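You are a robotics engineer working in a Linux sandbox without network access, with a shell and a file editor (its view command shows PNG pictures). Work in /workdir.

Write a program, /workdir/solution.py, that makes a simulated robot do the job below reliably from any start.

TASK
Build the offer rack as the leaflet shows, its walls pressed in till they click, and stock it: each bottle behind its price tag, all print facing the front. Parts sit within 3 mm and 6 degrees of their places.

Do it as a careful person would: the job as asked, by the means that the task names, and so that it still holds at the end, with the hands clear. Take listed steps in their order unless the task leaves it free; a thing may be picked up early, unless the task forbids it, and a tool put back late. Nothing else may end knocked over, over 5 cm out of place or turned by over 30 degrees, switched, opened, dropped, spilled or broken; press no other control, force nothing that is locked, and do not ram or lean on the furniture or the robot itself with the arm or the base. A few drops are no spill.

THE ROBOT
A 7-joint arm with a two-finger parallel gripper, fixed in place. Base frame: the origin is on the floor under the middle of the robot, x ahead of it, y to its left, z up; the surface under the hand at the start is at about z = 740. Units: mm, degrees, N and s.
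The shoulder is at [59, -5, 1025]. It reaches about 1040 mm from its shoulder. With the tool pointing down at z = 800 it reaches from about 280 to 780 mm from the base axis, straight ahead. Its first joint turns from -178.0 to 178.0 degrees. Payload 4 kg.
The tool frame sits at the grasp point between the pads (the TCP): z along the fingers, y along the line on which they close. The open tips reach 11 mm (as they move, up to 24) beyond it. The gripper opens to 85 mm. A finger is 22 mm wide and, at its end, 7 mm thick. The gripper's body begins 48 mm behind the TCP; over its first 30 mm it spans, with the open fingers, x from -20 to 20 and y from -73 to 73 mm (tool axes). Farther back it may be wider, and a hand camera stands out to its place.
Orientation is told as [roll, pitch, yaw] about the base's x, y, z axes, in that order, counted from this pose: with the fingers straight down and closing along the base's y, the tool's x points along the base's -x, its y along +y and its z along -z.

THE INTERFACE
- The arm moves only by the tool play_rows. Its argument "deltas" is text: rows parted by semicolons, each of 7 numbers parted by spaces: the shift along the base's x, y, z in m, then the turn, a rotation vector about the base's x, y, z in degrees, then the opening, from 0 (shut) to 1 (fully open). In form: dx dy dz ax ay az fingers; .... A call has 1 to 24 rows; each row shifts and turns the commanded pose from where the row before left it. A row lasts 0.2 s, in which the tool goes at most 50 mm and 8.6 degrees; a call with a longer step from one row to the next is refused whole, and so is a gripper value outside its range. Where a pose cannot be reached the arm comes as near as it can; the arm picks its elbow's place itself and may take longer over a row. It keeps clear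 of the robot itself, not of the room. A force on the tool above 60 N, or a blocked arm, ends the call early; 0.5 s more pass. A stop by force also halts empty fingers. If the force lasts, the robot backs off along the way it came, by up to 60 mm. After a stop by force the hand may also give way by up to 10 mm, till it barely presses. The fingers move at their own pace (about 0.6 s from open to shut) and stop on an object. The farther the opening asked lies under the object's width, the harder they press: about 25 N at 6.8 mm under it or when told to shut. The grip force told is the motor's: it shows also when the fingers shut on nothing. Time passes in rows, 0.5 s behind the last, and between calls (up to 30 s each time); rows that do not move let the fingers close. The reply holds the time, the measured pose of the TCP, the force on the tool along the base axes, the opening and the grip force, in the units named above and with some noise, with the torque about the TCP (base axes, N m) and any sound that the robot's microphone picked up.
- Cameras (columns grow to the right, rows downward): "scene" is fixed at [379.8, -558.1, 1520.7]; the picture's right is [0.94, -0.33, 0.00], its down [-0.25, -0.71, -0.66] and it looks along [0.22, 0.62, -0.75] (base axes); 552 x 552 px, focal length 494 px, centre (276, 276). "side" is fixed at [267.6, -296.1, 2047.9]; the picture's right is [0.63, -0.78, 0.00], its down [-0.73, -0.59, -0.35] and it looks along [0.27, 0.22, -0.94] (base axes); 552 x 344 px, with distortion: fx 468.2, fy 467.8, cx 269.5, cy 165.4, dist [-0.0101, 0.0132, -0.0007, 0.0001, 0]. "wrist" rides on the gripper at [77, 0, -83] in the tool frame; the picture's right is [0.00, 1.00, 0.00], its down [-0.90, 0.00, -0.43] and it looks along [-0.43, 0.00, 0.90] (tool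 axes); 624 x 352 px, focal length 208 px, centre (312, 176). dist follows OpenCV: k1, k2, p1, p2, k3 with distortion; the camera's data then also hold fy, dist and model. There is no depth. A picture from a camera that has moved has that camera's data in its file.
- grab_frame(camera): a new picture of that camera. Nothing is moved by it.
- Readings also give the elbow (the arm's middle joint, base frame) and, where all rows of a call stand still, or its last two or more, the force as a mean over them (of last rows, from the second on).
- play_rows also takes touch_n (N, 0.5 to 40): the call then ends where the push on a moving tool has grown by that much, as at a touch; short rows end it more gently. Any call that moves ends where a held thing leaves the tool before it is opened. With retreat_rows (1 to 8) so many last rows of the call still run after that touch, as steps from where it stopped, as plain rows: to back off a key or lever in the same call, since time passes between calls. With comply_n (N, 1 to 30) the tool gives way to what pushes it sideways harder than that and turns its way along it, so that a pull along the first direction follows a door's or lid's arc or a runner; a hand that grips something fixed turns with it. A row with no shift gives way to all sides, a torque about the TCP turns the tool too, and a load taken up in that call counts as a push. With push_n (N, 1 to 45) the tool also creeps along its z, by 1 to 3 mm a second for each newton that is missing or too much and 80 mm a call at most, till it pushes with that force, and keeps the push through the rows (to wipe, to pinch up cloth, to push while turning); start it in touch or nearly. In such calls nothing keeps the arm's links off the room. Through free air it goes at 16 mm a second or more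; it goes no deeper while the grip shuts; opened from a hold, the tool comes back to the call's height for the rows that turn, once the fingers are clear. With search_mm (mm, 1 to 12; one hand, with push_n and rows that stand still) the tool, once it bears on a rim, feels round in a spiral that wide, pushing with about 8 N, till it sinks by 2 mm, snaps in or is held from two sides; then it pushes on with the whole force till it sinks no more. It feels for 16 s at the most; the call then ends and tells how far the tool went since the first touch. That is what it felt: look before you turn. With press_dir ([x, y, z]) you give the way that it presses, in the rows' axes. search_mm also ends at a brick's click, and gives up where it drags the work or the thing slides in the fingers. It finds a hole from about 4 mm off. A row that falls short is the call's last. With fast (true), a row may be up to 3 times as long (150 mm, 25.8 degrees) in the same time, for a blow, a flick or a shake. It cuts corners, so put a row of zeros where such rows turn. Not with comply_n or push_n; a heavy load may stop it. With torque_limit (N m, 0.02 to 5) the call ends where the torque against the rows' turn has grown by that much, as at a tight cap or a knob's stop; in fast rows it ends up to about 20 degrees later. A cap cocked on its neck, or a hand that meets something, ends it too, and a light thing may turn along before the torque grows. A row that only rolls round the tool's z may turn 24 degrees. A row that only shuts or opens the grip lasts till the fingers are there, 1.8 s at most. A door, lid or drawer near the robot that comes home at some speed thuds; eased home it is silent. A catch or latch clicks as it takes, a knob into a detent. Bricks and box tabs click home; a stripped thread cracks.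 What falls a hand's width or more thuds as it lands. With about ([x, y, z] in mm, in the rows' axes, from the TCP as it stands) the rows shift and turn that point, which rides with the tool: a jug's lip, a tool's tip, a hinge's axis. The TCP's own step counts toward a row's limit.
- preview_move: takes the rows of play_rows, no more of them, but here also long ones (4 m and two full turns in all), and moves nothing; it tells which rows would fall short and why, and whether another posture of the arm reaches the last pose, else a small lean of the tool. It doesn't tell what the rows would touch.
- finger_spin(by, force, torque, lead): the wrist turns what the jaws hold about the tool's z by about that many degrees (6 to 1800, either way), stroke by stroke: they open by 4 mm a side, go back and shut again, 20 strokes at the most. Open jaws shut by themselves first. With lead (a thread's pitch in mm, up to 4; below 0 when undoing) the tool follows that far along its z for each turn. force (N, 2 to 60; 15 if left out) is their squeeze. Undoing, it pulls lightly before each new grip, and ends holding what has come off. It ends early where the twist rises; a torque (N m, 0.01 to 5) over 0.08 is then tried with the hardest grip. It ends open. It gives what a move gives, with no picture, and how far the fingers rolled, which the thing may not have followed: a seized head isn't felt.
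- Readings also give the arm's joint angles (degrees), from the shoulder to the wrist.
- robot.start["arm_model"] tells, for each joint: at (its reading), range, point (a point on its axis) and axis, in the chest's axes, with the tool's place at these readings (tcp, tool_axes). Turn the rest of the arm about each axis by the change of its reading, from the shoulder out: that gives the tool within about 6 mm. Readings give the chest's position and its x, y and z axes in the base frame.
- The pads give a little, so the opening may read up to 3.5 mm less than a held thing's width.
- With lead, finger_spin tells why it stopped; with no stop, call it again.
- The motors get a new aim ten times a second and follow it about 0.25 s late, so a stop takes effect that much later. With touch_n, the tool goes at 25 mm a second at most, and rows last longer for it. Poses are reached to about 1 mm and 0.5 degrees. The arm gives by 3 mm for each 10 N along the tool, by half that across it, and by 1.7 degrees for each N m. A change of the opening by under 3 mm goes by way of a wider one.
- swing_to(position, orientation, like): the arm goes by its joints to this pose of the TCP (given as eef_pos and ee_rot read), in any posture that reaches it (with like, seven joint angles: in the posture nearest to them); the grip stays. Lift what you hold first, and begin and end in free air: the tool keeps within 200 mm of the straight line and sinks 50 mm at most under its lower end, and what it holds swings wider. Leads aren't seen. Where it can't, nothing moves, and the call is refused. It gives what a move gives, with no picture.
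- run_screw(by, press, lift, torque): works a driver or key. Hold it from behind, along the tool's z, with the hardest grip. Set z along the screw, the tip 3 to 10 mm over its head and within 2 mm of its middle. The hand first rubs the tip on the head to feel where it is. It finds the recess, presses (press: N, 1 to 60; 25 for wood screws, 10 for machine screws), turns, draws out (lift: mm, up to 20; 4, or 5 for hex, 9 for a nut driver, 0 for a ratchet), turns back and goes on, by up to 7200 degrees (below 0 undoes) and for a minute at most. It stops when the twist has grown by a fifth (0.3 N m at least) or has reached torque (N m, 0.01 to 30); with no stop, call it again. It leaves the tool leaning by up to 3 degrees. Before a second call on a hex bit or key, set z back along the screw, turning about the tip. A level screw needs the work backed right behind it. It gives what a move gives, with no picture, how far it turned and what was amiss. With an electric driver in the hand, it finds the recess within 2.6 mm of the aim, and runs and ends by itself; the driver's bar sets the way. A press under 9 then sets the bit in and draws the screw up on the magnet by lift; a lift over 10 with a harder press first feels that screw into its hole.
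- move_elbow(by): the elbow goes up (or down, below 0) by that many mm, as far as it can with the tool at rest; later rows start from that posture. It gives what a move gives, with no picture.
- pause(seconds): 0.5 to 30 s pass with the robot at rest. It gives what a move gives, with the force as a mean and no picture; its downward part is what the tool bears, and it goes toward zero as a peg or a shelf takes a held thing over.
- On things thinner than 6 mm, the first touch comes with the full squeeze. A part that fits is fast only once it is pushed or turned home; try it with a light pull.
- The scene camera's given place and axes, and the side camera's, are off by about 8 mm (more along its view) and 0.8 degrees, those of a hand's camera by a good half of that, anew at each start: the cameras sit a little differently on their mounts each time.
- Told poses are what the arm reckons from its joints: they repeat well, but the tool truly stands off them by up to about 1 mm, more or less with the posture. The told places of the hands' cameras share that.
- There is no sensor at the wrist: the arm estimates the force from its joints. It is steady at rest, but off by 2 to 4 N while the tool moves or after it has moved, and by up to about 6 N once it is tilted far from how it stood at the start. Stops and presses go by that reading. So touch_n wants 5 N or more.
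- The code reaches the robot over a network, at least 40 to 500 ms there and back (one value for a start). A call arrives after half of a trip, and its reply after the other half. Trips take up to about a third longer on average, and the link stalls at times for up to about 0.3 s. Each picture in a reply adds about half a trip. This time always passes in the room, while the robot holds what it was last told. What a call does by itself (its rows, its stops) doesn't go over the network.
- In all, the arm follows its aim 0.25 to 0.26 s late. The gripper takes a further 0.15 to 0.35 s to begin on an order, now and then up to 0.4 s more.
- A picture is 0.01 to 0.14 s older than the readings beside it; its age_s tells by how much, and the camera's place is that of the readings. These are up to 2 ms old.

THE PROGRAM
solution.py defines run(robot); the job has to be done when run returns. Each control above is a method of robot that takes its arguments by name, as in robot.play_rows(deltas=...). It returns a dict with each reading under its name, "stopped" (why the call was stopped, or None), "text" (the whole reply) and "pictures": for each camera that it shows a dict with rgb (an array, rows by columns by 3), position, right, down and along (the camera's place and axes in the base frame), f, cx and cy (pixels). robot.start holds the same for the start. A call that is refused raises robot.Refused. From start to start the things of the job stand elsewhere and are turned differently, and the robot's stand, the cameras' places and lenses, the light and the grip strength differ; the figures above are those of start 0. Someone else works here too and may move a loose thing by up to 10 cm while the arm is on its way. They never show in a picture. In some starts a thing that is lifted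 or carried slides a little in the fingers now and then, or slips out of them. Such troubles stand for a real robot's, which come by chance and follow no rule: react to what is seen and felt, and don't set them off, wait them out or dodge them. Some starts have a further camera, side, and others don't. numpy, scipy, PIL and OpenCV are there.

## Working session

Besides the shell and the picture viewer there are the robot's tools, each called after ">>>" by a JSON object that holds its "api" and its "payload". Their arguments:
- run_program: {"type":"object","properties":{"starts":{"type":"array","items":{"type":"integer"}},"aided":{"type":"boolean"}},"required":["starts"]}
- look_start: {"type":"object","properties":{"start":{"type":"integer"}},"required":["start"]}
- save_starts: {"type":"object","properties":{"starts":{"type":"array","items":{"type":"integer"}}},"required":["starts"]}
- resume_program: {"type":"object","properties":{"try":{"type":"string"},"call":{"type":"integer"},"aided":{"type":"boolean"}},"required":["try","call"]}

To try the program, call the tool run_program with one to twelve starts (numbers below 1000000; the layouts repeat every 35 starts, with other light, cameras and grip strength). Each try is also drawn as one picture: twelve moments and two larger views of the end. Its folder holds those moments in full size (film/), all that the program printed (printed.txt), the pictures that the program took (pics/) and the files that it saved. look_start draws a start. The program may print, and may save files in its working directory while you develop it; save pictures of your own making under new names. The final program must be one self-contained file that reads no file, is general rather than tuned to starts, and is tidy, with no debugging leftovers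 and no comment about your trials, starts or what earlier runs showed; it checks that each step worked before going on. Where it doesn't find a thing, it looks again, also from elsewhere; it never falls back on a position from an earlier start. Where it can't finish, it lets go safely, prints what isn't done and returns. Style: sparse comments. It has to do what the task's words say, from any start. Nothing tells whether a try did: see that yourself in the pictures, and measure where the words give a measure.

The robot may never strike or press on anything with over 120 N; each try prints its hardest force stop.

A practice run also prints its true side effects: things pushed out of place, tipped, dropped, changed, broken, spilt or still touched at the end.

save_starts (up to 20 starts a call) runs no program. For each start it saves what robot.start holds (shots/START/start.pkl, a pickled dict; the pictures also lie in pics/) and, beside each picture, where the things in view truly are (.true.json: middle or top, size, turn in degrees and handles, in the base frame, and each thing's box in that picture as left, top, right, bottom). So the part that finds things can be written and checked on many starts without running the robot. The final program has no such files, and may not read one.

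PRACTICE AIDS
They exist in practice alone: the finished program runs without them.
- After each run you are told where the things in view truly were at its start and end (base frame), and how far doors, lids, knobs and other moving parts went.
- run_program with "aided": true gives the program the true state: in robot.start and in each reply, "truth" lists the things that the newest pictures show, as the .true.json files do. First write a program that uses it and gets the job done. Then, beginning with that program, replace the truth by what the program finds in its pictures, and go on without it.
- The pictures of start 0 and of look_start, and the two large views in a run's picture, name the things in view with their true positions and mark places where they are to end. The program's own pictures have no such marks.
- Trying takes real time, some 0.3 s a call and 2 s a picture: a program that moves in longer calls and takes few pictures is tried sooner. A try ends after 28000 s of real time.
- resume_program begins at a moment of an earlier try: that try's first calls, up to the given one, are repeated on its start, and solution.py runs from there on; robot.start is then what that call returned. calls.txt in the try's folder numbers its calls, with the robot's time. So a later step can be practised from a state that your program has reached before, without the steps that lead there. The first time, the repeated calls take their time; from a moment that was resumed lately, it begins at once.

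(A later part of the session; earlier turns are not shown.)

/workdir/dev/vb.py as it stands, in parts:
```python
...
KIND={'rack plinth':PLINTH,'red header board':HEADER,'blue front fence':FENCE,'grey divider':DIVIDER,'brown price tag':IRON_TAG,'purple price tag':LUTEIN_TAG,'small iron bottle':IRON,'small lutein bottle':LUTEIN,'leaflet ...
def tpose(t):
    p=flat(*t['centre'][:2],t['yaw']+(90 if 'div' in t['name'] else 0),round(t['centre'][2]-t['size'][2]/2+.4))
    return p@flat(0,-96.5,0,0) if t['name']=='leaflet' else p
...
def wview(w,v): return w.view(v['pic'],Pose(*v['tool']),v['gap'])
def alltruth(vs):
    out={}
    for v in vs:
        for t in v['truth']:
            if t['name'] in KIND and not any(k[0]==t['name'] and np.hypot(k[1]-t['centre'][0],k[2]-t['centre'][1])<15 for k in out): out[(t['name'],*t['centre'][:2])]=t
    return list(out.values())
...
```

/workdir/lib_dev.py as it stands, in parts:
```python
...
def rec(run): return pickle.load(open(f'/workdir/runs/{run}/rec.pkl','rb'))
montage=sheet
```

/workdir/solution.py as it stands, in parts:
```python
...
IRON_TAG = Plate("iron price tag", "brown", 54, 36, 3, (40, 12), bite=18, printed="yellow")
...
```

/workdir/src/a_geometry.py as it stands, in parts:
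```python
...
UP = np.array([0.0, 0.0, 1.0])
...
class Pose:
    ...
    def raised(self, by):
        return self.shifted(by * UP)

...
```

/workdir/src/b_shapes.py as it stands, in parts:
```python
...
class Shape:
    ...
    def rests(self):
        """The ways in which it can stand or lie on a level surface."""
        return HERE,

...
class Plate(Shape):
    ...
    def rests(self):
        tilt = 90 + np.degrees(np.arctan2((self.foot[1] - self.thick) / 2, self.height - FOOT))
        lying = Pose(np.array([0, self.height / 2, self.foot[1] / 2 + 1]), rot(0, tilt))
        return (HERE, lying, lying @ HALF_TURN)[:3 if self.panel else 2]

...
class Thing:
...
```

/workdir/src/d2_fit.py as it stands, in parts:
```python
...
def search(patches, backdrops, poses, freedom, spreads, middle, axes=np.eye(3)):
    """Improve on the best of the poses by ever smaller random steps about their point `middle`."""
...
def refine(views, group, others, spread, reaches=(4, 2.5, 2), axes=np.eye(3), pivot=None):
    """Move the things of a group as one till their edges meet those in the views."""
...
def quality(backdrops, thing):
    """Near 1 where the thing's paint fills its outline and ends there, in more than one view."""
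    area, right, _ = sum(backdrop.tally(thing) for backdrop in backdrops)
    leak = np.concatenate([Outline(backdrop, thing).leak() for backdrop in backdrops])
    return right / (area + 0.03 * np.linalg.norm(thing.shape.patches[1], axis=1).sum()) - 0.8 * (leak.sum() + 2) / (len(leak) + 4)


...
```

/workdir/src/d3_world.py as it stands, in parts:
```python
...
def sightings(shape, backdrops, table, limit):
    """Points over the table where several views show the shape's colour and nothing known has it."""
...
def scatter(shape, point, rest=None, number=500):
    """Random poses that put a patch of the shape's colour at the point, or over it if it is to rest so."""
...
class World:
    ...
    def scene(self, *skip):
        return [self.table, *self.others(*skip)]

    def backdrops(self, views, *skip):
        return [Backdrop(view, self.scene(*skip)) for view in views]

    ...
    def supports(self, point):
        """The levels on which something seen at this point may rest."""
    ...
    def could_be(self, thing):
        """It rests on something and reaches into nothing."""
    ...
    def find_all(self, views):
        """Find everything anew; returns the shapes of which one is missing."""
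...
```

```bash
cd /workdir && cat dev/vb.py dev/v9.py dev/true_world.py dev/fake.py build_true.sh dev/exp_right.py lib_dev.py
```

```text
import sys,os,time; sys.path.insert(0,'/workdir')
from lib_dev import *
for n in('a_geometry','b_shapes','c_kin','e_plan','d1_view','d2_fit','d3_world'):
    f=f'/workdir/src/{n}.py'
    if os.path.exists(f): exec(compile(open(f).read(),f,'exec'))
np.set_printoptions(suppress=True,linewidth=170,precision=2)
KIND={'rack plinth':PLINTH,'red header board':HEADER,'blue front fence':FENCE,'grey divider':DIVIDER,'brown price tag':IRON_TAG,'purple price tag':LUTEIN_TAG,'small iron bottle':IRON,'small lutein bottle':LUTEIN,'leaflet':LEAFLET}
def tpose(t):
    p=flat(*t['centre'][:2],t['yaw']+(90 if 'div' in t['name'] else 0),round(t['centre'][2]-t['size'][2]/2+.4))
    return p@flat(0,-96.5,0,0) if t['name']=='leaflet' else p
CAL=pickle.load(open('/workdir/dev/cal.pkl','rb'))
RUNS=list(CAL)
def mkview(v,run,tint=None,cal=True): return View(v['pic'],Pose(*v['tool']),v['gap'],tint,HERE.stepped(CAL[run]) if cal else None)
def tthings(v): return [Thing(KIND[t['name']],tpose(t)) for t in v['truth'] if t['name'] in KIND and t['tilt']<3]
COL=np.array([(200,160,110),(70,35,10),(255,255,255),(230,20,20),(80,200,255),(70,70,80),(150,50,230),(255,230,0),(0,200,0),(0,0,0)],'u1')

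def wview(w,v): return w.view(v['pic'],Pose(*v['tool']),v['gap'])
def alltruth(vs):
    out={}
    for v in vs:
        for t in v['truth']:
            if t['name'] in KIND and not any(k[0]==t['name'] and np.hypot(k[1]-t['centre'][0],k[2]-t['centre'][1])<15 for k in out): out[(t['name'],*t['centre'][:2])]=t
    return list(out.values())
def overlay(V,things,extra=None):
    d,p,o=V.render(things);im=(255*(V.rgb/255)**.6).astype('u1');o2=np.kron(o,np.ones((2,2),'i1'))
    im[cv2.morphologyEx((o2+1).astype('u1'),cv2.MORPH_GRADIENT,np.ones((2,2)))>0]=(0,255,0)
    if extra is not None:
        u,z=V.project(extra);r,c,ok=V.index(u,z);im[r[ok],c[ok]]=(255,0,255)
    return im
def compare(w,T):
    out=[]
    for t in T:
        s=KIND[t['name']];c=[x for x in w.things if x.shape is s]
        x=min(c,key=lambda x:np.linalg.norm(x.middle-t['centre']),default=None)
        if x is None: out.append(f"{t['name']} NONE");continue
        if s is LEAFLET: e=np.linalg.norm(x.pose.p-tpose(t).p)
        else: e=np.linalg.norm(x.middle-t['centre'])
        tilt=np.degrees(np.arccos(np.clip(x.pose.R[2,2],-1,1)));dy=wrap(x.pose.yaw-tpose(t).yaw,s.period if t['tilt']<5 else 180)
        if e>4.5 or abs(dy)>6 or abs(tilt-t['tilt'])>4: out.append(f"{t['name']} e{e:.0f} yaw{dy:.0f} tilt{tilt:.0f}/{t['tilt']}")
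    return out
from vb import *
ims=[]
for run in RUNS[int(sys.argv[1])::2]:
    R=rec(run);w=World();Q=[];w.note=lambda s,q,t:Q.append(f"{s.name[:3]}{q:.2f}");t0=time.time()
    Vs=[wview(w,R[k]) for k in (1,0,2,3,4,5)];miss=w.find_all(Vs)
    print(run,f'{time.time()-t0:.1f}s',[s.name for s in miss],HERE.step_to(w.mount)-CAL[run],' '.join(Q),compare(w,alltruth(R[:6])),len(w.clutter),flush=True)
    ims+=[overlay(Vs[k],w.things,w.clutter) for k in (0,4)]
montage(ims[:12],f'/tmp/a{sys.argv[1]}.png',3,.9)

import pickle, time, traceback
KIND={'rack plinth':PLINTH,'red header board':HEADER,'blue front fence':FENCE,'grey divider':DIVIDER,'brown price tag':IRON_TAG,'purple price tag':LUTEIN_TAG,'small iron bottle':IRON,'small lutein bottle':LUTEIN,'leaflet':LEAFLET}
REC=[];LAST={}
def tpose(t):
    p=flat(*t['centre'][:2],t['yaw']+(90 if 'div' in t['name'] else 0),t['centre'][2]-t['size'][2]/2)
    return p@flat(0,-96.5,0,0) if t['name']=='leaflet' else p
class World:
    def __init__(s): s.things=[];s.plinth=None
    @property
    def seated(s): return [t for t in s.things if t.place is not None]
    def part_at(s,place): return next((t for t in s.seated if np.linalg.norm(t.place.p-place.p)<8),None)
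    def obstacles(s,*skip): return np.vstack([np.array([[0,0,0.]])]+[t.skin for t in s.things if t not in skip])
    def bare_table(s,m):
        g=np.mgrid[300:900:12,-300:700:12].reshape(2,-1).T
        return g[(g[:,0]>s.x0+m)&(g[:,0]<s.x0+430-m)&(abs(g[:,1]-s.plinth.pose.p[1])<350-m)]
    def move_rack(s,p):
        s.plinth.pose=p
        for t in s.seated: t.pose=p@t.place
    def view(s,pic,tool,gap,part,hold):
        v=dict(pic=pic,tool=(tool.p,tool.R),gap=gap,part=part and part.shape.name,hold=part and (hold.p,hold.R),truth=LAST['truth'],t=LAST['t'])
        REC.append(v);return v
    def find_all(s,views):
        seen={}
        for v in views:
            for t in v['truth']:
                if t['name'] in KIND and not(t['name']=='leaflet' and t['centre'][1]<-300) and not any(k[0]==t['name'] and np.hypot(k[1]-t['centre'][0],k[2]-t['centre'][1])<15 for k in seen): seen[(t['name'],*t['centre'][:2])]=t
        lying=[t for t in seen.values() if t['tilt']>10]
        if lying: raise SystemError('lying '+str([(t['name'],t['centre'],t['tilt']) for t in lying]))
        old=s.seated
        s.things=[Thing(KIND[t['name']],tpose(t)) for t in seen.values()]
        s.plinth=next(t for t in s.things if t.shape is PLINTH)
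        for t in s.things:
            for o in old:
                if o.shape is t.shape and np.linalg.norm((s.plinth.pose@o.place).p-t.pose.p)<6: t.place=o.place
        if not old: s.x0=min(t.pose.p[0] for t in s.things)-40
        return len([t for t in s.things if t.shape is not LEAFLET])==12
    def calibrate(s,views): pass
    def update(s,views,things):
        miss=[]
        for th in things:
            c=[tpose(t) for t in views[-1]['truth']+views[0]['truth'] if KIND.get(t['name']) is th.shape]
            c=min(c,key=lambda p:np.linalg.norm(p.p-th.pose.p),default=None)
            if c is None or np.linalg.norm(c.p-th.pose.p)>10: miss.append(th);print('moved',th.pose.p,c and c.p);continue
            if th.shape.period==180 and abs(wrap(c.yaw-th.pose.yaw))>90: c=c@HALF_TURN
            if th is s.plinth: s.move_rack(c)
            else: th.pose=c
        return miss
    def hold_seen(s,v,part,hold):
        exp=Pose(*v['tool'])@hold.inverse();mid=exp.apply(part.shape.height/2*UP)
        c=[t for t in v['truth'] if KIND.get(t['name']) is part.shape]
        t=min(c,key=lambda t:np.linalg.norm(t['centre']-mid),default=None)
        if t:
            d=(t['centre']-mid)@exp.R
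            if np.linalg.norm(d)>2.5 or t['tilt']>1: print('in hand',part.shape.name,d.round(1),'tilt',t['tilt'],'yaw',round(wrap(tpose(t).yaw-exp.yaw,part.shape.period)))
            return Pose(hold.p-d*(1,0,1),hold.R)
        return hold
class Spy:
    def __init__(s,r): s.r=r;s.start=r.start;s.Refused=r.Refused;s.log=open('log.txt','w')
    def __getattr__(s,n):
        def f(**k):
            try: r=getattr(s.r,n)(**k)
            except s.r.Refused as e: s.log.write(f'{n} REFUSED {e}\n');raise
            if 'truth' in r and n=='grab_frame': LAST['truth']=r['truth']
            if 't' in r:
                LAST['t']=r['t']
                who='<'.join(fr.name for fr in traceback.extract_stack()[::-1][2:6])
                s.log.write(f"{r['t']} {n[:5]} {who} { {a:b for a,b in k.items() if a not in('deltas','position','orientation','like','press_dir')} } {r['eef_pos']} {r['ee_rot']} F{r['force']} g{r['finger_gap']}/{r['grasp_force']} q{np.round(r['joint angles']).astype(int).tolist()} {r.get('heard','')} {(r['stopped'] or '')[:90]}\n");s.log.flush()
            return r
        return f
def run(robot):
    t0=time.time();job=Job(Spy(robot))
    try: job.run()
    except Exception as e: print('ERR',repr(e)[:400],[f.name for f in traceback.extract_tb(e.__traceback__)])
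    pickle.dump(REC,open('rec.pkl','wb'))
    print('seated',len(job.world.seated),'real',round(time.time()-t0),'cpu',round(time.process_time()),'pics',len(REC))
"""Kinematic stand-in: runs Job over the saved layouts without the simulator."""
import sys,time,pickle,traceback; sys.path.insert(0,'/workdir')
import lib_dev
src=''.join(open(f'/workdir/src/{n}.py').read() for n in('a_geometry','b_shapes','c_kin','e_plan','f_arm','g_job'))
exec(src)
KIND={'rack plinth':PLINTH,'red header board':HEADER,'blue front fence':FENCE,'grey divider':DIVIDER,'brown price tag':IRON_TAG,'purple price tag':LUTEIN_TAG,'small iron bottle':IRON,'small lutein bottle':LUTEIN,'leaflet':LEAFLET}
def tpose(t):
    p=flat(*t['centre'][:2],t['yaw']+(90 if 'div' in t['name'] else 0),TABLE)
    return p@flat(0,-96.5,0,0) if t['name']=='leaflet' else p
class World:
    def __init__(s): s.things=[];s.plinth=None
    def load(s,T):
        s.things=[Thing(KIND[t['name']],tpose(t)) for t in T if t['name'] in KIND]
        s.plinth=next(t for t in s.things if t.shape is PLINTH);s.x0=min(t.pose.p[0] for t in s.things)-40;s.y0=s.plinth.pose.p[1]
    @property
    def seated(s): return [t for t in s.things if t.place is not None]
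    def part_at(s,place): return next((t for t in s.seated if np.linalg.norm(t.place.p-place.p)<8),None)
    def obstacles(s,*skip): return np.vstack([np.array([[0,0,0.]])]+[t.skin for t in s.things if t not in skip])
    def bare_table(s,m):
        g=np.mgrid[300:900:12,-300:700:12].reshape(2,-1).T
        return g[(g[:,0]>s.x0+m)&(g[:,0]<s.x0+430-m)&(abs(g[:,1]-s.y0)<350-m)]
    def move_rack(s,p):
        s.plinth.pose=p
        for t in s.seated: t.pose=p@t.place
    def view(s,*a): return None
    def find_all(s,views):
        if not s.things: s.load(s.T)
        return True
    def calibrate(s,views): pass
    def update(s,views,things): return []
    def hold_seen(s,v,part,hold): return hold
class Robot:
    class Refused(Exception): pass
    def __init__(s,st):
        s.start=st;s.q=np.array(st['joint angles'],float);s.pose=Arm(s).pose;s.gap=85;s.t=0;s.pics=0;s.width=0;s.high=[]
    def rep(s):
        return {'eef_pos':s.pose.p,'ee_rot':Rotation.from_matrix(s.pose.R@TOOL_DOWN).as_euler('xyz',degrees=True),'joint angles':s.q,'finger_gap':max(s.gap,s.width),'stopped':None,'force':[0,0,0],'heard':'snap'}
    def play_rows(s,deltas,**k):
        for r in deltas.split(';'):
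            v=np.array(r.split(),float);s.pose=s.pose.stepped(np.r_[v[:3]*1000,v[3:6]]);s.gap=v[6]*85;s.t+=.2
            if not np.isfinite(postures(s.pose)[1].min()): s.bad=getattr(s,'bad',0)+1
            else: s.q=nearest_posture(s.pose,s.q)
        s.t+=.8
        return s.rep()
    def swing_to(s,position,orientation,like):
        s.pose=Pose(np.array(position),Rotation.from_euler('xyz',orientation,degrees=True).as_matrix()@TOOL_DOWN);s.t+=1+abs(np.array(like)-s.q).max()/20;s.q=np.array(like)
        return s.rep()
    def grab_frame(s,camera): s.pics+=1;return {'pictures':{'wrist':None}}
def sim(i,verbose=False):
    r=Robot(lib_dev.start(i));job=Job(r);job.world.T=lib_dev.truth(i)
    oc=job.close_on
    def close_on(part,hold): r.width=part.shape.width;oc(part,hold)
    job.close_on=close_on
    job.set_down=job.insert=lambda goal: job.arm.go(goal)
    oh=job.arm.holding;job.arm.holding=lambda w: True
    og=job.let_go
    def let_go(p,g): r.width=0;og(p,g)
    job.let_go=let_go
    t0=time.time()
    try: job.run()
    except Exception as e: traceback.print_exc()
    return job,r,time.time()-t0
if __name__=='__main__':
    for i in map(int,sys.argv[1:]) if sys.argv[1:] else range(35):
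        job,r,dt=sim(i)
        print(i,'seated',len(job.world.seated),'t',round(r.t),'pics',r.pics,'bad',getattr(r,'bad',0),'cpu',round(dt,1),flush=True)
cd /workdir; cat src/a_geometry.py src/b_shapes.py src/c_kin.py src/e_plan.py src/f_arm.py src/g_job.py dev/true_world.py > solution.py; python3 -c "import solution"

def lying_angle(shape):
    w=shape.foot[1]
    return -np.degrees(np.arctan2((w-shape.thick)/2,shape.height-FOOT))
def find_true(job,shape,near):
    v=job.look()
    c=[t for t in v['truth'] if KIND.get(t['name']) is shape]
    return min(c,key=lambda t:np.hypot(t['centre'][0]-near[0],t['centre'][1]-near[1]),default=None)
def foot_holds(shape):
    x0=min(shape.foot[0]/2+2,36)
    for side,x,flip,skew in product((1,-1),(x0,-x0),(0,180),SKEW):
        R=rot(2,skew)@rot(0,-90*side)@rot(2,flip)@TOOL_DOWN
        tip=np.array([x,side*(shape.thick/2+11*abs(np.sin(np.radians(skew)))),FOOT/2])
        yield Pose(tip-tip_reach(FOOT)*R[:,2],R),x
SKEW=(0,)
def right(job,part):
    arm,w,shape=job.arm,job.world,part.shape
    ob=w.obstacles(part);best=(np.inf,)
    for hold,x in foot_holds(shape):
        tool=part.pose@hold
        if tool.R[2,2]>-0.7: continue
        c=strain(tool.raised(4),24,ob)
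        if not np.isfinite(c): continue
        for b in [t for t in w.things if isinstance(t.shape,Bottle)]:
            near=nearby(w.obstacles(part,b),b.pose)
            for yaw in range(0,360,20):
                rest=flat(*b.pose.p[:2],yaw,TABLE+85)@flat(np.sign(x)*(36-abs(x)),0,0,0)
                t=rest@hold
                cc=c+posture(t,t.raised(30),t.shifted(-40*t.R[:,2]))[0]
                if cc<best[0]:
                    cl=hand_clearance(t,20,near)
                    cc+=12*max(0,1-cl/24)**2 if cl>4 else np.inf
                    if t.p[1]-330*t.R[1,2]<w.plinth.pose.p[1]-400: cc+=5
                    if cc<best[0]: best=(cc,hold,rest,b)
    c,hold,rest,b=best
    tool=part.pose@hold
    job.open_hand(24);job.travel(tool.raised(HOVER),tool);arm.go(tool.raised(15))
    left=arm.lower(tool.raised(-5),5)-5
    arm.grip(0);g=arm.opening
    arm.part,arm.hold=part,hold
    shape.width,old=FOOT,shape.width
    try:
        arm.rise(HOVER)
        t=find_true(job,shape,tool.p);m1=f"lifted tilt {t and t['tilt']} gap {g} {arm.opening}"
        goal=rest@hold
        job.travel(goal.raised(30),goal)
        t=find_true(job,shape,rest.p);m2=f"over {t and t['tilt']} {t and rest.local(np.array(t['centre'])).round()-(0,0,30+shape.height/2)}"
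        l2=arm.lower(goal.raised(-8),5)-8
        arm.part=None;arm.grip(22)
        arm.slide(arm.aim.shifted(-40*arm.aim.R[:,2]),6)
    finally: shape.width=old
    t=find_true(job,shape,rest.p)
    print(f"c {c:.1f} left {left:.1f} {m1} {m2} l2 {l2:.1f} => {t and t['tilt']} {t and rest.local(np.array(t['centre'])).round()-(0,0,shape.height/2)}")
    part.pose=tpose(t) if t and t['tilt']<5 else None
def run(robot):
    job=Job(Spy(robot));arm,w=job.arm,job.world
    k=int(round(robot.start['eef_pos'][0]*10+robot.start['eef_pos'][1]*10))
    job.survey()
    shape=PICK[k%len(PICK)]
    part=min((t for t in w.things if t.shape is shape),key=lambda t:abs(np.hypot(*t.pose.p[:2])-520))
    g=w.bare_table(0);r=np.hypot(*g.T);g=g[(r>430)&(r<690)]
    tree=cKDTree(w.obstacles(part)[:,:2]);best=(0,)
    L=shape.height
    for s in g[::2]:
        for yaw in range(0,360,30):
            f=flat(*s,yaw);pts=f.apply(sheet((-shape.length/2,-L-5,0),(shape.length,0,0),(0,L+60,0),25))
            if pts[:,0].min()<w.x0+15: continue
            c=tree.query(pts[:,:2])[0].min()
            if c>best[0] and np.isfinite(posture(f@Pose(np.array([0,15,40.]),rot(0,-30)@rot(2,90)@TOOL_DOWN))[0]) and np.isfinite(posture(f@Pose(np.array([0,0,L]),rot(2,0)@TOOL_DOWN))[0]): best=(c,f)
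    f=best[1];print(shape.name,'room',round(best[0]))
    m=best_move(shape,part,[f,f@HALF_TURN],w.obstacles(part),w.obstacles(part))
    job.open_hand(m.pick.gap);job.travel(m.pick.entry.raised(HOVER),m.pick.closing);arm.lower(m.pick.entry);arm.slide(m.pick.closing,6)
    job.close_on(part,m.pick.hold)
    w.hold_seen=lambda v,p,h:h
    job.stand(m.goal)
    w.things.remove(part)
    here=f
    global SKEW
    for trial in ((0,),(20,-20)):
        SKEW=trial
        job.open_hand(0)
        R=rot(0,-10)@rot(2,90)@TOOL_DOWN
        push=lambda y:here@Pose(np.array([0,y,L+10]),R)
        w.things.append(Thing(shape,here));job.travel(push(40).raised(30));w.things.pop()
        arm.go(push(40));arm.slide(push(-12),5);arm.go(push(30).raised(90))
        t=find_true(job,shape,here.p)
        if t is None or t['tilt']<60: print('not lying',t);break
        yaw=here.yaw+wrap(tpose(t).yaw-here.yaw,180)
        R=rot(2,yaw)@rot(0,t['tilt'])
        part.pose=Pose(np.array(t['centre'])-R[:,2]*L/2,R);w.things.append(part)
        right(job,part)
        if part.pose is None: break
        m=best_move(shape,part,[f,f@HALF_TURN],w.obstacles(part),w.obstacles(part))
        job.open_hand(m.pick.gap);job.travel(m.pick.entry.raised(HOVER),m.pick.closing);arm.lower(m.pick.entry);arm.slide(m.pick.closing,6)
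        job.close_on(part,m.pick.hold)
        job.stand(m.goal);w.things.remove(part)
PICK=(FENCE,DIVIDER,IRON_TAG,HEADER)
import pickle, json, glob, numpy as np, cv2
def start(i): return pickle.load(open(f'/workdir/shots/{i}/start.pkl','rb'))
def truth(i):
    out={}
    for f in glob.glob(f'/workdir/shots/{i}/pics/*.true.json'):
        for t in json.load(open(f))['things']:
            out[(t['name'],tuple(t['centre']))]=t
    return sorted(out.values(), key=lambda t:t['name'])
def sheet(ims,path,cols=2,scale=1.0,labels=None,gamma=1.0):
    out=[]
    for k,im in enumerate(ims):
        im=np.ascontiguousarray(im)
        if gamma!=1: im=(255*(im/255.)**gamma).astype(np.uint8)
        if scale!=1: im=cv2.resize(im,None,fx=scale,fy=scale,interpolation=cv2.INTER_CUBIC if scale>1 else cv2.INTER_AREA)
        im=im.copy()
        cv2.putText(im,str(labels[k] if labels else k),(4,20),0,.7,(0,255,0),2); out.append(im)
    h=max(o.shape[0] for o in out);w=max(o.shape[1] for o in out)
    out=[np.pad(o,((0,h-o.shape[0]),(0,w-o.shape[1]),(0,0))) for o in out]
    while len(out)%cols: out.append(out[0]*0)
    cv2.imwrite(path,np.vstack([np.hstack(out[i:i+cols]) for i in range(0,len(out),cols)])[...,::-1])
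def rec(run): return pickle.load(open(f'/workdir/runs/{run}/rec.pkl','rb'))
montage=sheet
```

```bash
cd /workdir && rm -f /tmp/a.png && cat > dev/p1.py <<'E'
from vb import *
R=rec('010_start105')
print(len(R),[ (k,v['part']) for k,v in enumerate(R)][:40])
montage([R[k]['pic']['rgb'] for k in range(6,22)],'/tmp/a.png',4,.75,labels=list(range(6,22)),gamma=.7)
E
cd dev && python3 p1.py
```

```text
25 [(0, None), (1, None), (2, None), (3, None), (4, None), (5, None), (6, None), (7, None), (8, None), (9, None), (10, None), (11, None), (12, None), (13, 'header board'), (14, None), (15, None), (16, None), (17, None), (18, None), (19, None), (20, None), (21, None), (22, None), (23, None), (24, None)]
```

View /tmp/a.png

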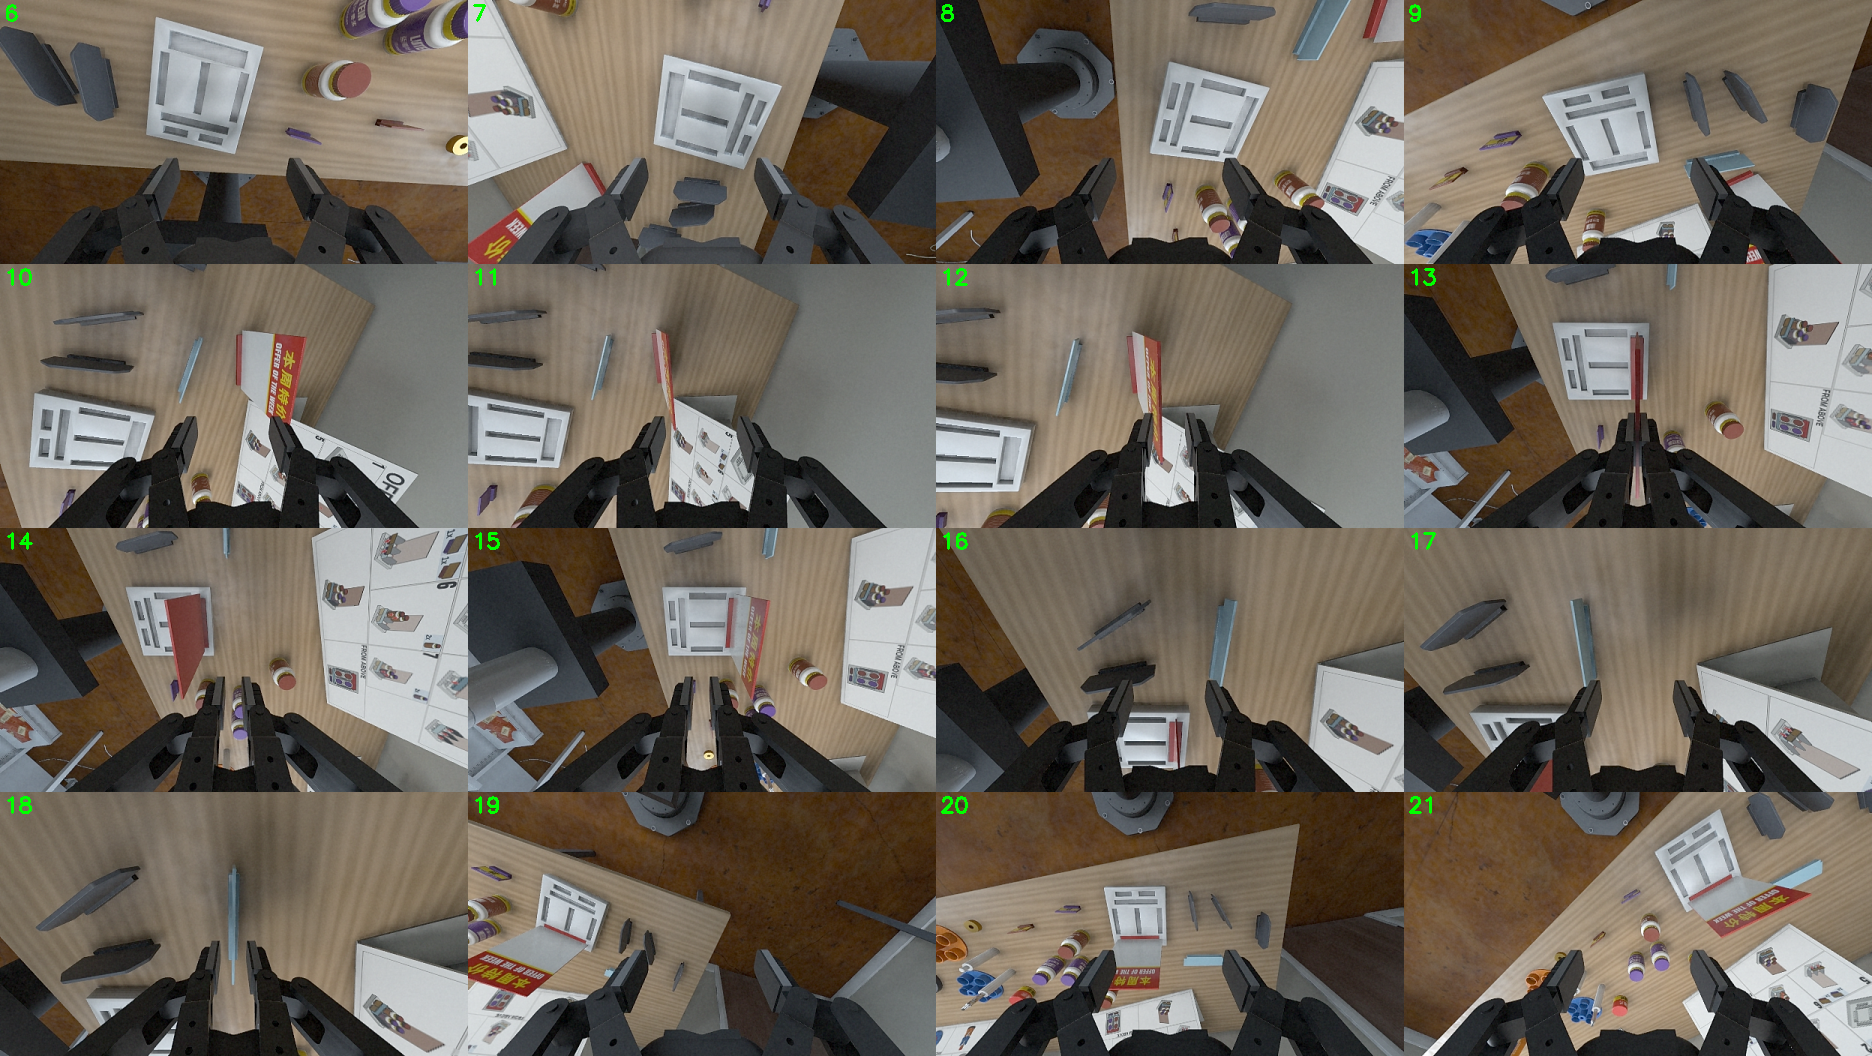

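```bash
cd /workdir && cat > dev/p2.py <<'E'
from vb import *
run=sys.argv[1]
R=rec(run);w=World()
Vs=[wview(w,R[k]) for k in (1,0,2,3,4,5)];miss=w.find_all(Vs)
print(miss)
w.things=[t for t in w.things if t.shape is not IRON_TAG]
T=[t for t in alltruth(R[:6]) if KIND[t['name']] is IRON_TAG][0];tp=tpose(T)
shape=IRON_TAG;B=w.backdrops(Vs)
pts=list(sightings(shape,B,w.top,20))
print(tp.p,[round(np.linalg.norm((p-tp.p)[:2])) for p in pts])
fr=LEVEL*np.repeat([.6,1],3);mid=18*UP
out=[]
for p in pts:
  for k,(rest,level) in enumerate(product(shape.rests(),w.supports(p))):
    s,pose=search(shape.patches,B,scatter(shape,p,rest.raised(level)),fr,(7,4),mid)
    th=Thing(shape,pose);q0=quality(B,th)
    s2,th.pose=search(shape.patches,B,pose,fr,(3,1.5),mid);q1=quality(B,th)
    refine(Vs,[th],w.scene(),4*fr)
    out.append((round(s),k,level,round(q0,2),round(q1,2),round(quality(B,th),2),w.could_be(th),round(np.linalg.norm(th.pose.p-tp.p))))
for o in sorted(out,key=lambda o:-o[0])[:40]: print(*o)
E
cd dev && python3 p2.py 010_start105 | head -50
```

```text
[]
[ 475. -295.  740.] [506, 430, 432, 13, 564, 18, 187, 48, 195, 286, 267, 254, 281, 323, 737, 740, 208, 162, 316, 140]
1943 0 740.0 0.32 0.33 0.31 True 289
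1928 0 740.0 0.35 0.32 0.32 True 289
1889 1 740.0 0.32 0.33 0.3 True 311
1884 1 740.0 0.32 0.34 0.33 True 313
1872 1 740.0 0.31 0.33 0.31 True 311
1867 1 740.0 0.34 0.34 0.34 True 314
1735 0 740.0 0.37 0.36 0.31 True 295
1538 0 740.0 0.16 0.24 0.27 True 288
1417 0 740.0 0.31 0.34 0.34 True 301
915 1 740.0 -0.07 -0.0 -0.02 True 304
837 2 740.0 0.03 0.02 0.01 True 300
809 2 740.0 0.11 0.01 0.03 True 301
809 2 740.0 0.07 0.08 0.09 True 317
802 2 740.0 0.03 0.06 0.06 True 297
403 0 740.0 0.52 0.53 0.52 True 1
389 0 740.0 0.51 0.53 0.51 True 1
375 2 740.0 -0.08 -0.11 -0.11 True 280
287 0 740.0 0.1 0.14 0.12 True 282
177 2 740.0 0.12 0.13 0.12 True 281
69 1 740.0 -0.08 -0.07 -0.07 True 588
68 2 740.0 -0.03 -0.07 -0.05 True 554
51 0 740.0 0.03 0.1 -0.03 True 425
49 0 740.0 -0.19 -0.19 -0.09 True 442
42 0 740.0 -0.13 -0.09 -0.11 True 575
21 0 740.0 -0.02 0.03 0.07 False 141
1 0 740.0 -0.4 -0.46 -0.46 True 519
0 1 740.0 -0.4 -0.4 -0.4 True 507
0 2 740.0 -0.4 -0.4 -0.4 True 511
0 1 740.0 -0.4 -0.4 -0.4 True 469
0 2 740.0 -0.4 -0.4 -0.4 True 422
0 1 740.0 -0.4 -0.4 -0.4 True 461
0 2 740.0 -0.33 -0.33 -0.33 True 449
-3 0 740.0 -0.03 0.06 0.1 False 181
-4 0 740.0 -0.4 -0.36 -0.36 False 131
-18 0 740.0 -0.19 -0.28 -0.28 False 181
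-42 3 740.0 0.01 0.02 0.02 False 154
-47 3 740.0 -0.06 -0.07 -0.08 False 122
-54 6 740.0 0.04 0.04 0.04 False 154
-55 1 740.0 -0.05 -0.01 -0.01 True 265
-59 6 740.0 -0.04 -0.01 -0.01 False 119
```

```bash
cd /workdir && cat dev/slips.py && ls runs | tail -30 | tr '\n' ' ' && python3 dev/slips.py 010 2>&1 | head -40
```

```text
import sys,re,glob
for d in sys.argv[1:]:
    L=open(d+'/log.txt').read().split('\n')
    rows=[]
    for l in L:
        m=re.match(r'([\d.]+) (\w+) (\S+) (\{.*?\}) \[(.*?)\] \[(.*?)\] F\[(.*?)\] g([\d.]+)/([\d.]+) q\[.*?\] ?(.*)',l)
        if m: rows.append((float(m[1]),m[2],m[3],[float(v) for v in m[5].split(',')],float(m[8]),float(m[9]),m[10]))
    held=None;n=0;total=0
    for k,r in enumerate(rows):
        if 'close_on' in r[2] and r[5]>8 and r[4]>1.2 and held is None: held=k;n+=1
        elif held is not None and 'let_go' in r[2]: total+=r[0]-rows[held][0];held=None
        elif held is not None and (r[4]<1.2 or r[4]<rows[held][4]-6):
            print(d,'carry',n,'gap',rows[held][4],'force',rows[held][5])
            for q in rows[held:k+1]: print('    ',round(q[0]-rows[held][0],1),q[1],q[2][:26],[round(a-b) for a,b in zip(q[3],rows[held][3])],q[4],q[5],q[6][:60])
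            held=None
    print(d,'carries',n,'time',round(total),'force',[r[5] for r in rows if 'close_on' in r[2] and r[5]>8][:1])
008_start7 009_start0 009_start19 009_start24 010_start101 010_start102 010_start103 010_start104 010_start105 010_start106 010_start107 010_start108 010_start109 010_start110 010_start111 010_start112 011_start13 011_start2 011_start23 011_start31 011_start4 011_start5 011_start6 011_start9 012_start16 012_start23 012_start31 012_start33 012_start4 012_start6 Traceback (most recent call last):
  File "/workdir/dev/slips.py", line 3, in <module>
    L=open(d+'/log.txt').read().split('\n')
      ~~~~^^^^^^^^^^^^^^
FileNotFoundError: [Errno 2] No such file or directory: '010/log.txt'
```

```bash
cd /workdir && sed -n 20,75p runs/010_start106/log.txt | cut -c1-190; cat runs/010_start106/printed.txt | head
```

```text
86.5 play_ slide<rise<close_on<take {} [556.5, 511.2, 943.5] [34.4, -6.7, -80.4] F[-1.0, -0.8, -1.3] g2.9/30.6 q[60, 47, 4, 64, 33, 54, 28]  
87.8 play_ slide<go<travel<travel {} [557.5, 510.9, 1017.9] [34.2, -6.8, -80.4] F[-0.5, -0.2, -1.6] g2.9/29.2 q[59, 44, 2, 56, 31, 64, 34]  
93.9 swing swing<travel<travel<put {} [600.5, 373.2, 1056.6] [0.0, -8.0, -3.0] F[0.6, -0.9, -1.8] g2.9/29.9 q[36, 48, -3, 31, 8, 95, 140]  
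95.3 play_ slide<go<travel<travel {} [632.1, 395.0, 979.8] [0.0, -8.0, -3.0] F[0.0, -0.6, -1.4] g2.9/29.9 q[36, 56, -3, 29, 8, 89, 140]  
96.3 play_ slide<go<put<install {} [630.9, 395.1, 981.3] [0.0, -8.0, -3.0] F[-0.8, -0.2, -1.3] g2.9/30.3 q[36, 56, -3, 30, 8, 89, 140]  
98.5 play_ slide<lower<insert<put {'touch_n': 7} [631.5, 394.9, 952.1] [-0.1, -8.0, -3.0] F[-1.6, -1.0, -0.2] g2.9/30.0 q[36, 56, -4, 35, 8, 83, 139]  
100.1 play_ slide<lower<insert<put {'touch_n': 7} [631.1, 395.4, 946.7] [-0.1, -8.0, -3.0] F[-0.4, -0.8, -2.1] g2.9/29.6 q[36, 56, -1, 36, 6, 82, 139]  stopped in row 5: the force on the too
102.6 play_ still<press<insert<put {'push_n': 14, 'search_mm': 4} [630.2, 394.0, 938.8] [0.1, -8.2, -3.0] F[0.5, -1.2, 0.7] g2.9/30.0 q[36, 55, -2, 39, 7, 80, 139] snap stopped in row 5: it 
103.8 play_ still<grip<let_go<put {} [630.2, 394.0, 938.7] [0.1, -8.2, -3.0] F[-0.3, -0.5, 0.3] g14.0/0.1 q[36, 55, -2, 39, 7, 80, 139]  
105.2 play_ slide<rise<let_go<put {} [630.0, 393.8, 979.8] [0.1, -8.2, -3.0] F[-0.9, -0.4, -2.1] g14.0/0.0 q[36, 55, -2, 31, 7, 87, 140]  
106.5 play_ slide<go<travel<travel {} [572.4, 430.5, 1022.2] [0.0, -8.3, -3.1] F[-1.3, -1.4, -1.2] g14.0/0.0 q[42, 51, -2, 33, 8, 91, 134]  
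108.2 play_ slide<go<travel<travel {} [614.5, 324.5, 1022.6] [0.2, -8.2, -3.1] F[-0.4, -0.5, 0.1] g14.0/0.0 q[31, 44, -4, 46, 7, 84, 143]  
110.2 play_ still<grip<open_hand<take {} [614.5, 324.9, 1022.2] [0.1, -8.2, -3.1] F[-0.9, -0.1, 0.2] g60.3/0.2 q[31, 44, -4, 46, 7, 84, 143]  
118.8 swing swing<travel<travel<views_from {} [572.0, 536.6, 983.6] [0.0, 16.2, -142.8] F[-0.5, -2.3, -1.7] g60.3/0.1 q[48, 54, 2, 33, 2, 76, -10]  
120.2 play_ slide<go<travel<travel {} [572.9, 536.8, 870.4] [0.0, 16.3, -142.8] F[0.0, 0.1, 0.3] g60.3/0.1 q[48, 57, 1, 48, 2, 58, -11]  
121.9 play_ slide<go<travel<travel {} [488.7, 648.3, 870.1] [0.2, 16.2, -142.8] F[-0.1, -1.4, 0.3] g60.3/0.1 q[60, 66, 4, 30, 3, 70, -22]  
123.7 play_ still<grip<open_hand<take {} [487.8, 648.7, 870.1] [0.0, 16.2, -142.7] F[-1.0, -1.6, -0.5] g22.4/0.0 q[60, 66, 4, 30, 3, 69, -22]  
125.2 play_ slide<go<travel<travel {} [549.3, 607.1, 829.9] [0.0, 16.0, -142.9] F[-0.2, -0.5, 0.4] g22.4/0.2 q[53, 67, 2, 33, 2, 64, -16]  
128.2 play_ slide<lower<take<install {'touch_n': 10} [549.3, 607.2, 788.0] [0.1, 16.0, -142.8] F[-0.9, -1.7, -1.7] g22.4/0.0 q[53, 70, 2, 36, 2, 59, -17]  
129.4 play_ still<grip<close_on<take {} [549.3, 607.2, 788.1] [0.1, 16.0, -142.8] F[-0.9, -1.1, -0.9] g11.7/0.0 q[53, 70, 2, 36, 2, 59, -17]  
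130.7 play_ still<grip<close_on<take {} [549.3, 607.2, 787.9] [0.1, 16.0, -142.8] F[-0.6, -0.9, -0.9] g2.9/29.2 q[53, 70, 2, 36, 2, 59, -17]  
132.1 play_ slide<rise<close_on<take {} [548.7, 607.1, 830.3] [0.1, 16.0, -142.8] F[-0.2, -1.2, -0.7] g2.9/29.7 q[53, 67, 2, 34, 2, 64, -16]  
134.3 play_ slide<go<travel<travel {} [524.8, 577.2, 1020.8] [0.1, 16.0, -142.8] F[-1.4, -2.0, -0.8] g0.0/28.1 q[53, 56, 2, 23, 2, 86, -15] thud 
135.9 play_ still<grip<open_hand<survey {} [524.8, 577.9, 1020.5] [0.0, 16.1, -142.9] F[-1.1, -2.1, -0.7] g85.3/0.1 q[53, 56, 2, 23, 2, 86, -15]  
144.8 swing swing<travel<travel<views_from {} [301.1, 334.4, 1060.2] [0.1, -0.2, 20.1] F[0.0, -0.8, 0.2] g85.3/0.0 q[52, 14, -3, 87, 1, 78, 145]  
147.3 swing swing<travel<travel<views_from {} [430.2, 132.0, 1060.5] [0.2, 0.0, -11.0] F[-0.6, 0.8, 0.7] g85.3/0.1 q[20, 12, 0, 91, 0, 78, 150]  
149.9 swing swing<travel<travel<views_from {} [436.1, -108.9, 1059.9] [0.1, -0.2, -42.0] F[0.9, -1.4, -0.4] g85.3/0.0 q[-16, 11, 0, 91, 0, 77, 154]  
158.7 swing swing<travel<travel<views_from {} [686.6, -71.6, 1069.8] [0.1, 12.0, 174.0] F[0.5, -3.0, -0.3] g85.3/0.1 q[-6, 37, 0, 51, 0, 80, 1]  
160.9 swing swing<travel<travel<views_from {} [655.8, 214.7, 1070.7] [0.4, 11.9, -161.7] F[-0.2, -1.5, -0.2] g85.3/0.1 q[20, 37, 0, 50, 1, 81, -2]  
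163.8 swing swing<travel<travel<views_from {} [513.9, 461.3, 1070.2] [-0.2, 12.2, -138.1] F[-0.7, -0.9, -0.3] g85.3/0.1 q[45, 40, -1, 46, 1, 82, -4]  
166.5 play_ still<grip<open_hand<take {} [512.7, 461.1, 1070.2] [-0.2, 12.2, -138.1] F[0.3, -0.6, -0.3] g60.3/0.0 q[46, 40, -1, 46, 1, 82, -4]  
168.6 play_ slide<go<travel<travel {} [568.6, 528.3, 869.9] [0.1, 15.9, -142.9] F[-0.8, -0.1, 0.6] g60.3/0.0 q[48, 56, 2, 51, 2, 57, -11]  
170.2 play_ slide<go<travel<travel {} [484.0, 640.4, 869.8] [0.3, 15.9, -142.9] F[-1.4, -1.1, -0.5] g60.3/0.1 q[60, 64, 4, 34, 3, 68, -22]  
172.3 play_ still<grip<open_hand<take {} [483.5, 640.5, 870.0] [0.1, 15.9, -142.9] F[-0.9, -0.8, -0.3] g22.4/0.0 q[60, 64, 4, 34, 3, 67, -22]  
173.6 play_ slide<go<travel<travel {} [543.8, 598.8, 829.8] [0.0, 15.8, -142.9] F[0.0, -1.9, -0.7] g22.4/0.2 q[53, 65, 2, 38, 2, 61, -16]  
176.6 play_ slide<lower<take<install {'touch_n': 10} [544.5, 598.2, 788.1] [0.1, 15.9, -142.9] F[-1.7, -0.6, 0.6] g22.4/0.0 q[53, 68, 3, 40, 2, 57, -17]  
177.8 play_ still<grip<close_on<take {} [544.6, 598.3, 788.4] [0.1, 15.9, -142.9] F[-2.1, -0.5, 0.3] g11.2/0.1 q[53, 68, 3, 40, 2, 57, -17]  
179.0 play_ still<grip<close_on<take {} [544.6, 598.3, 788.3] [0.1, 15.9, -142.9] F[-1.9, -0.6, -0.1] g2.9/29.4 q[53, 68, 3, 40, 2, 57, -17]  
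180.4 play_ slide<rise<close_on<take {} [544.3, 598.5, 830.7] [0.1, 15.8, -142.9] F[0.2, -0.6, -1.2] g2.9/29.8 q[53, 65, 2, 38, 2, 62, -16]  
182.6 play_ slide<go<travel<travel {} [519.9, 568.9, 1019.9] [0.1, 15.8, -142.9] F[-1.7, -0.3, -0.6] g2.9/29.5 q[53, 54, 2, 28, 2, 83, -15]  
184.9 swing swing<travel<travel<put {} [624.4, 282.5, 1032.4] [0.0, 16.0, 177.0] F[0.1, -1.1, 0.1] g2.9/29.6 q[31, 36, 1, 61, 9, 70, -36]  
186.8 play_ slide<go<travel<travel {} [623.9, 283.3, 841.7] [0.1, 16.1, 176.9] F[-0.8, -0.6, -0.5] g2.9/29.1 q[32, 46, 3, 79, 11, 42, -41]  
187.9 play_ slide<go<put<install {} [624.4, 283.1, 842.4] [0.1, 16.0, 176.8] F[-1.2, -0.4, -0.4] g2.9/30.2 q[32, 46, 3, 79, 10, 42, -41]  
190.1 play_ slide<lower<insert<put {'touch_n': 7} [624.2, 283.2, 814.4] [0.1, 16.0, 176.8] F[-0.5, 1.1, 0.3] g2.9/29.4 q[33, 48, 3, 80, 11, 39, -42]  
191.6 play_ slide<lower<insert<put {'touch_n': 7} [624.1, 283.3, 807.4] [0.1, 16.0, 176.8] F[-0.9, -1.3, 0.9] g2.9/29.7 q[33, 48, 3, 81, 11, 38, -42]  stopped in row 4: the force on the tool
193.8 play_ still<press<insert<put {'push_n': 14, 'search_mm': 4} [624.3, 283.3, 800.6] [0.0, 15.8, 177.0] F[-1.6, 0.0, 0.8] g2.9/29.1 q[32, 49, 3, 81, 11, 37, -42] snap stopped in row 5: it
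195.1 play_ still<grip<let_go<put {} [624.3, 283.3, 800.6] [0.0, 15.8, 177.0] F[-1.1, 0.4, 0.6] g14.0/0.0 q[32, 49, 3, 81, 11, 37, -42]  
196.5 play_ slide<rise<let_go<put {} [624.3, 282.9, 842.4] [0.0, 15.8, 177.0] F[-0.7, -0.4, -1.2] g14.0/0.1 q[32, 46, 3, 79, 10, 43, -40]  
197.9 play_ slide<go<travel<travel {} [597.5, 213.9, 882.1] [0.0, 15.9, 177.0] F[-0.9, 0.1, -1.2] g14.0/0.0 q[27, 36, 2, 90, 10, 40, -35]  
199.3 play_ slide<go<travel<travel {} [550.8, 299.3, 882.4] [0.1, 16.0, 177.0] F[0.3, -1.1, 1.6] g14.0/0.0 q[39, 37, 4, 89, 11, 43, -47]  
200.9 play_ still<grip<open_hand<take {} [550.3, 300.1, 882.2] [0.0, 15.8, 177.0] F[0.0, -0.7, 0.7] g60.1/0.0 q[39, 37, 4, 89, 11, 43, -47]  
202.4 play_ slide<go<travel<travel {} [549.9, 299.7, 996.9] [0.0, 15.8, 177.0] F[-0.1, -0.5, -0.3] g60.1/0.0 q[38, 30, 3, 78, 10, 60, -43]  
213.3 swing swing<travel<travel<views_from {} [481.8, 403.1, 993.6] [0.1, -15.9, 29.0] F[-1.0, -1.5, 0.2] g60.1/0.1 q[43, 29, -4, 80, 8, 56, 159]  
214.8 play_ slide<go<travel<travel {} [482.1, 403.6, 880.2] [0.1, -16.0, 29.0] F[-1.7, -0.7, -0.2] g60.1/0.1 q[44, 36, -2, 90, 10, 39, 156]  
216.4 play_ slide<go<travel<travel {} [414.1, 525.8, 879.4] [-0.1, -15.9, 29.0] F[-0.7, -2.5, 0.1] g60.1/0.0 q[60, 43, 0, 77, 11, 47, 143]  
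217.9 play_ still<grip<open_hand<take {} [413.9, 525.8, 879.6] [0.1, -15.9, 29.0] F[-0.6, -1.7, -0.7] g22.1/0.1 q[60, 43, 0, 77, 11, 47, 143]  
the front fence slipped out of the fingers
the divider slipped out of the fingers
in hand divider [  7.2   1.  -14.9] tilt 6 yaw 0
the divider did not go home
in hand divider [-1.  -0.3 -3.9] tilt 4 yaw 0
in hand divider [ 0.2 -0.8 -3.2] tilt 0 yaw 0
the divider slipped out of the fingers
ERR SystemError("lying [('grey divider', [589.0, 489.0, 744.0], 95)]") ['run', 'run', 'recover', 'survey', 'find_all']
seated 4 real 446 cpu 11 pics 72
```

```bash
cd /workdir && python3 dev/slips.py runs/009_* runs/010_* runs/008_* 2>&1 | awk '/carry /{print} /thud|0\.0 [0-9.]+ *$/{print} /carries/{print}' | cut -c1-120 | head -70
```

```text
runs/009_start0 carries 11 time 192 force [20.1]
runs/009_start19 carry 3 gap 2.7 force 23.5
     6.5 swing swing<travel<travel<put [100, 324, 235] 1.7 2.9 thud 
runs/009_start19 carries 3 time 29 force [24.4]
runs/009_start24 carries 9 time 115 force [32.0]
runs/010_start101 carries 11 time 216 force [23.3]
runs/010_start102 carries 11 time 259 force [21.2]
runs/010_start103 carries 11 time 230 force [16.3]
runs/010_start104 carries 12 time 321 force [35.0]
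runs/010_start105 carry 2 gap 2.7 force 31.6
runs/010_start105 carries 2 time 11 force [31.3]
runs/010_start106 carry 2 gap 2.9 force 29.2
     3.6 play_ slide<go<travel<travel [-24, -30, 233] 0.0 28.1 thud 
runs/010_start106 carry 4 gap 3.9 force 31.3
     1.4 play_ slide<rise<close_on<take [0, -1, 42] 0.0 28.6  
runs/010_start106 carry 8 gap 3.9 force 30.9
     8.8 swing swing<swing<travel<travel [87, -13, 263] 0.0 28.6 thud the held thing left the tool; the commanded pose i
runs/010_start106 carries 8 time 137 force [29.8]
runs/010_start107 carry 5 gap 4.0 force 39.1
     7.6 swing swing<swing<travel<travel [39, -83, 120] 0.0 32.9 thud the held thing left the tool; the commanded pose i
runs/010_start107 carries 5 time 102 force [37.6]
runs/010_start108 carry 1 gap 2.9 force 16.9
     1.5 play_ slide<rise<close_on<take [0, 1, 41] 0.0 16.0  
runs/010_start108 carry 4 gap 4.0 force 18.4
runs/010_start108 carries 13 time 232 force [16.9]
runs/010_start109 carries 11 time 238 force [34.0]
runs/010_start110 carries 11 time 206 force [20.1]
runs/010_start111 carries 11 time 224 force [31.6]
runs/010_start112 carries 11 time 232 force [21.5]
```

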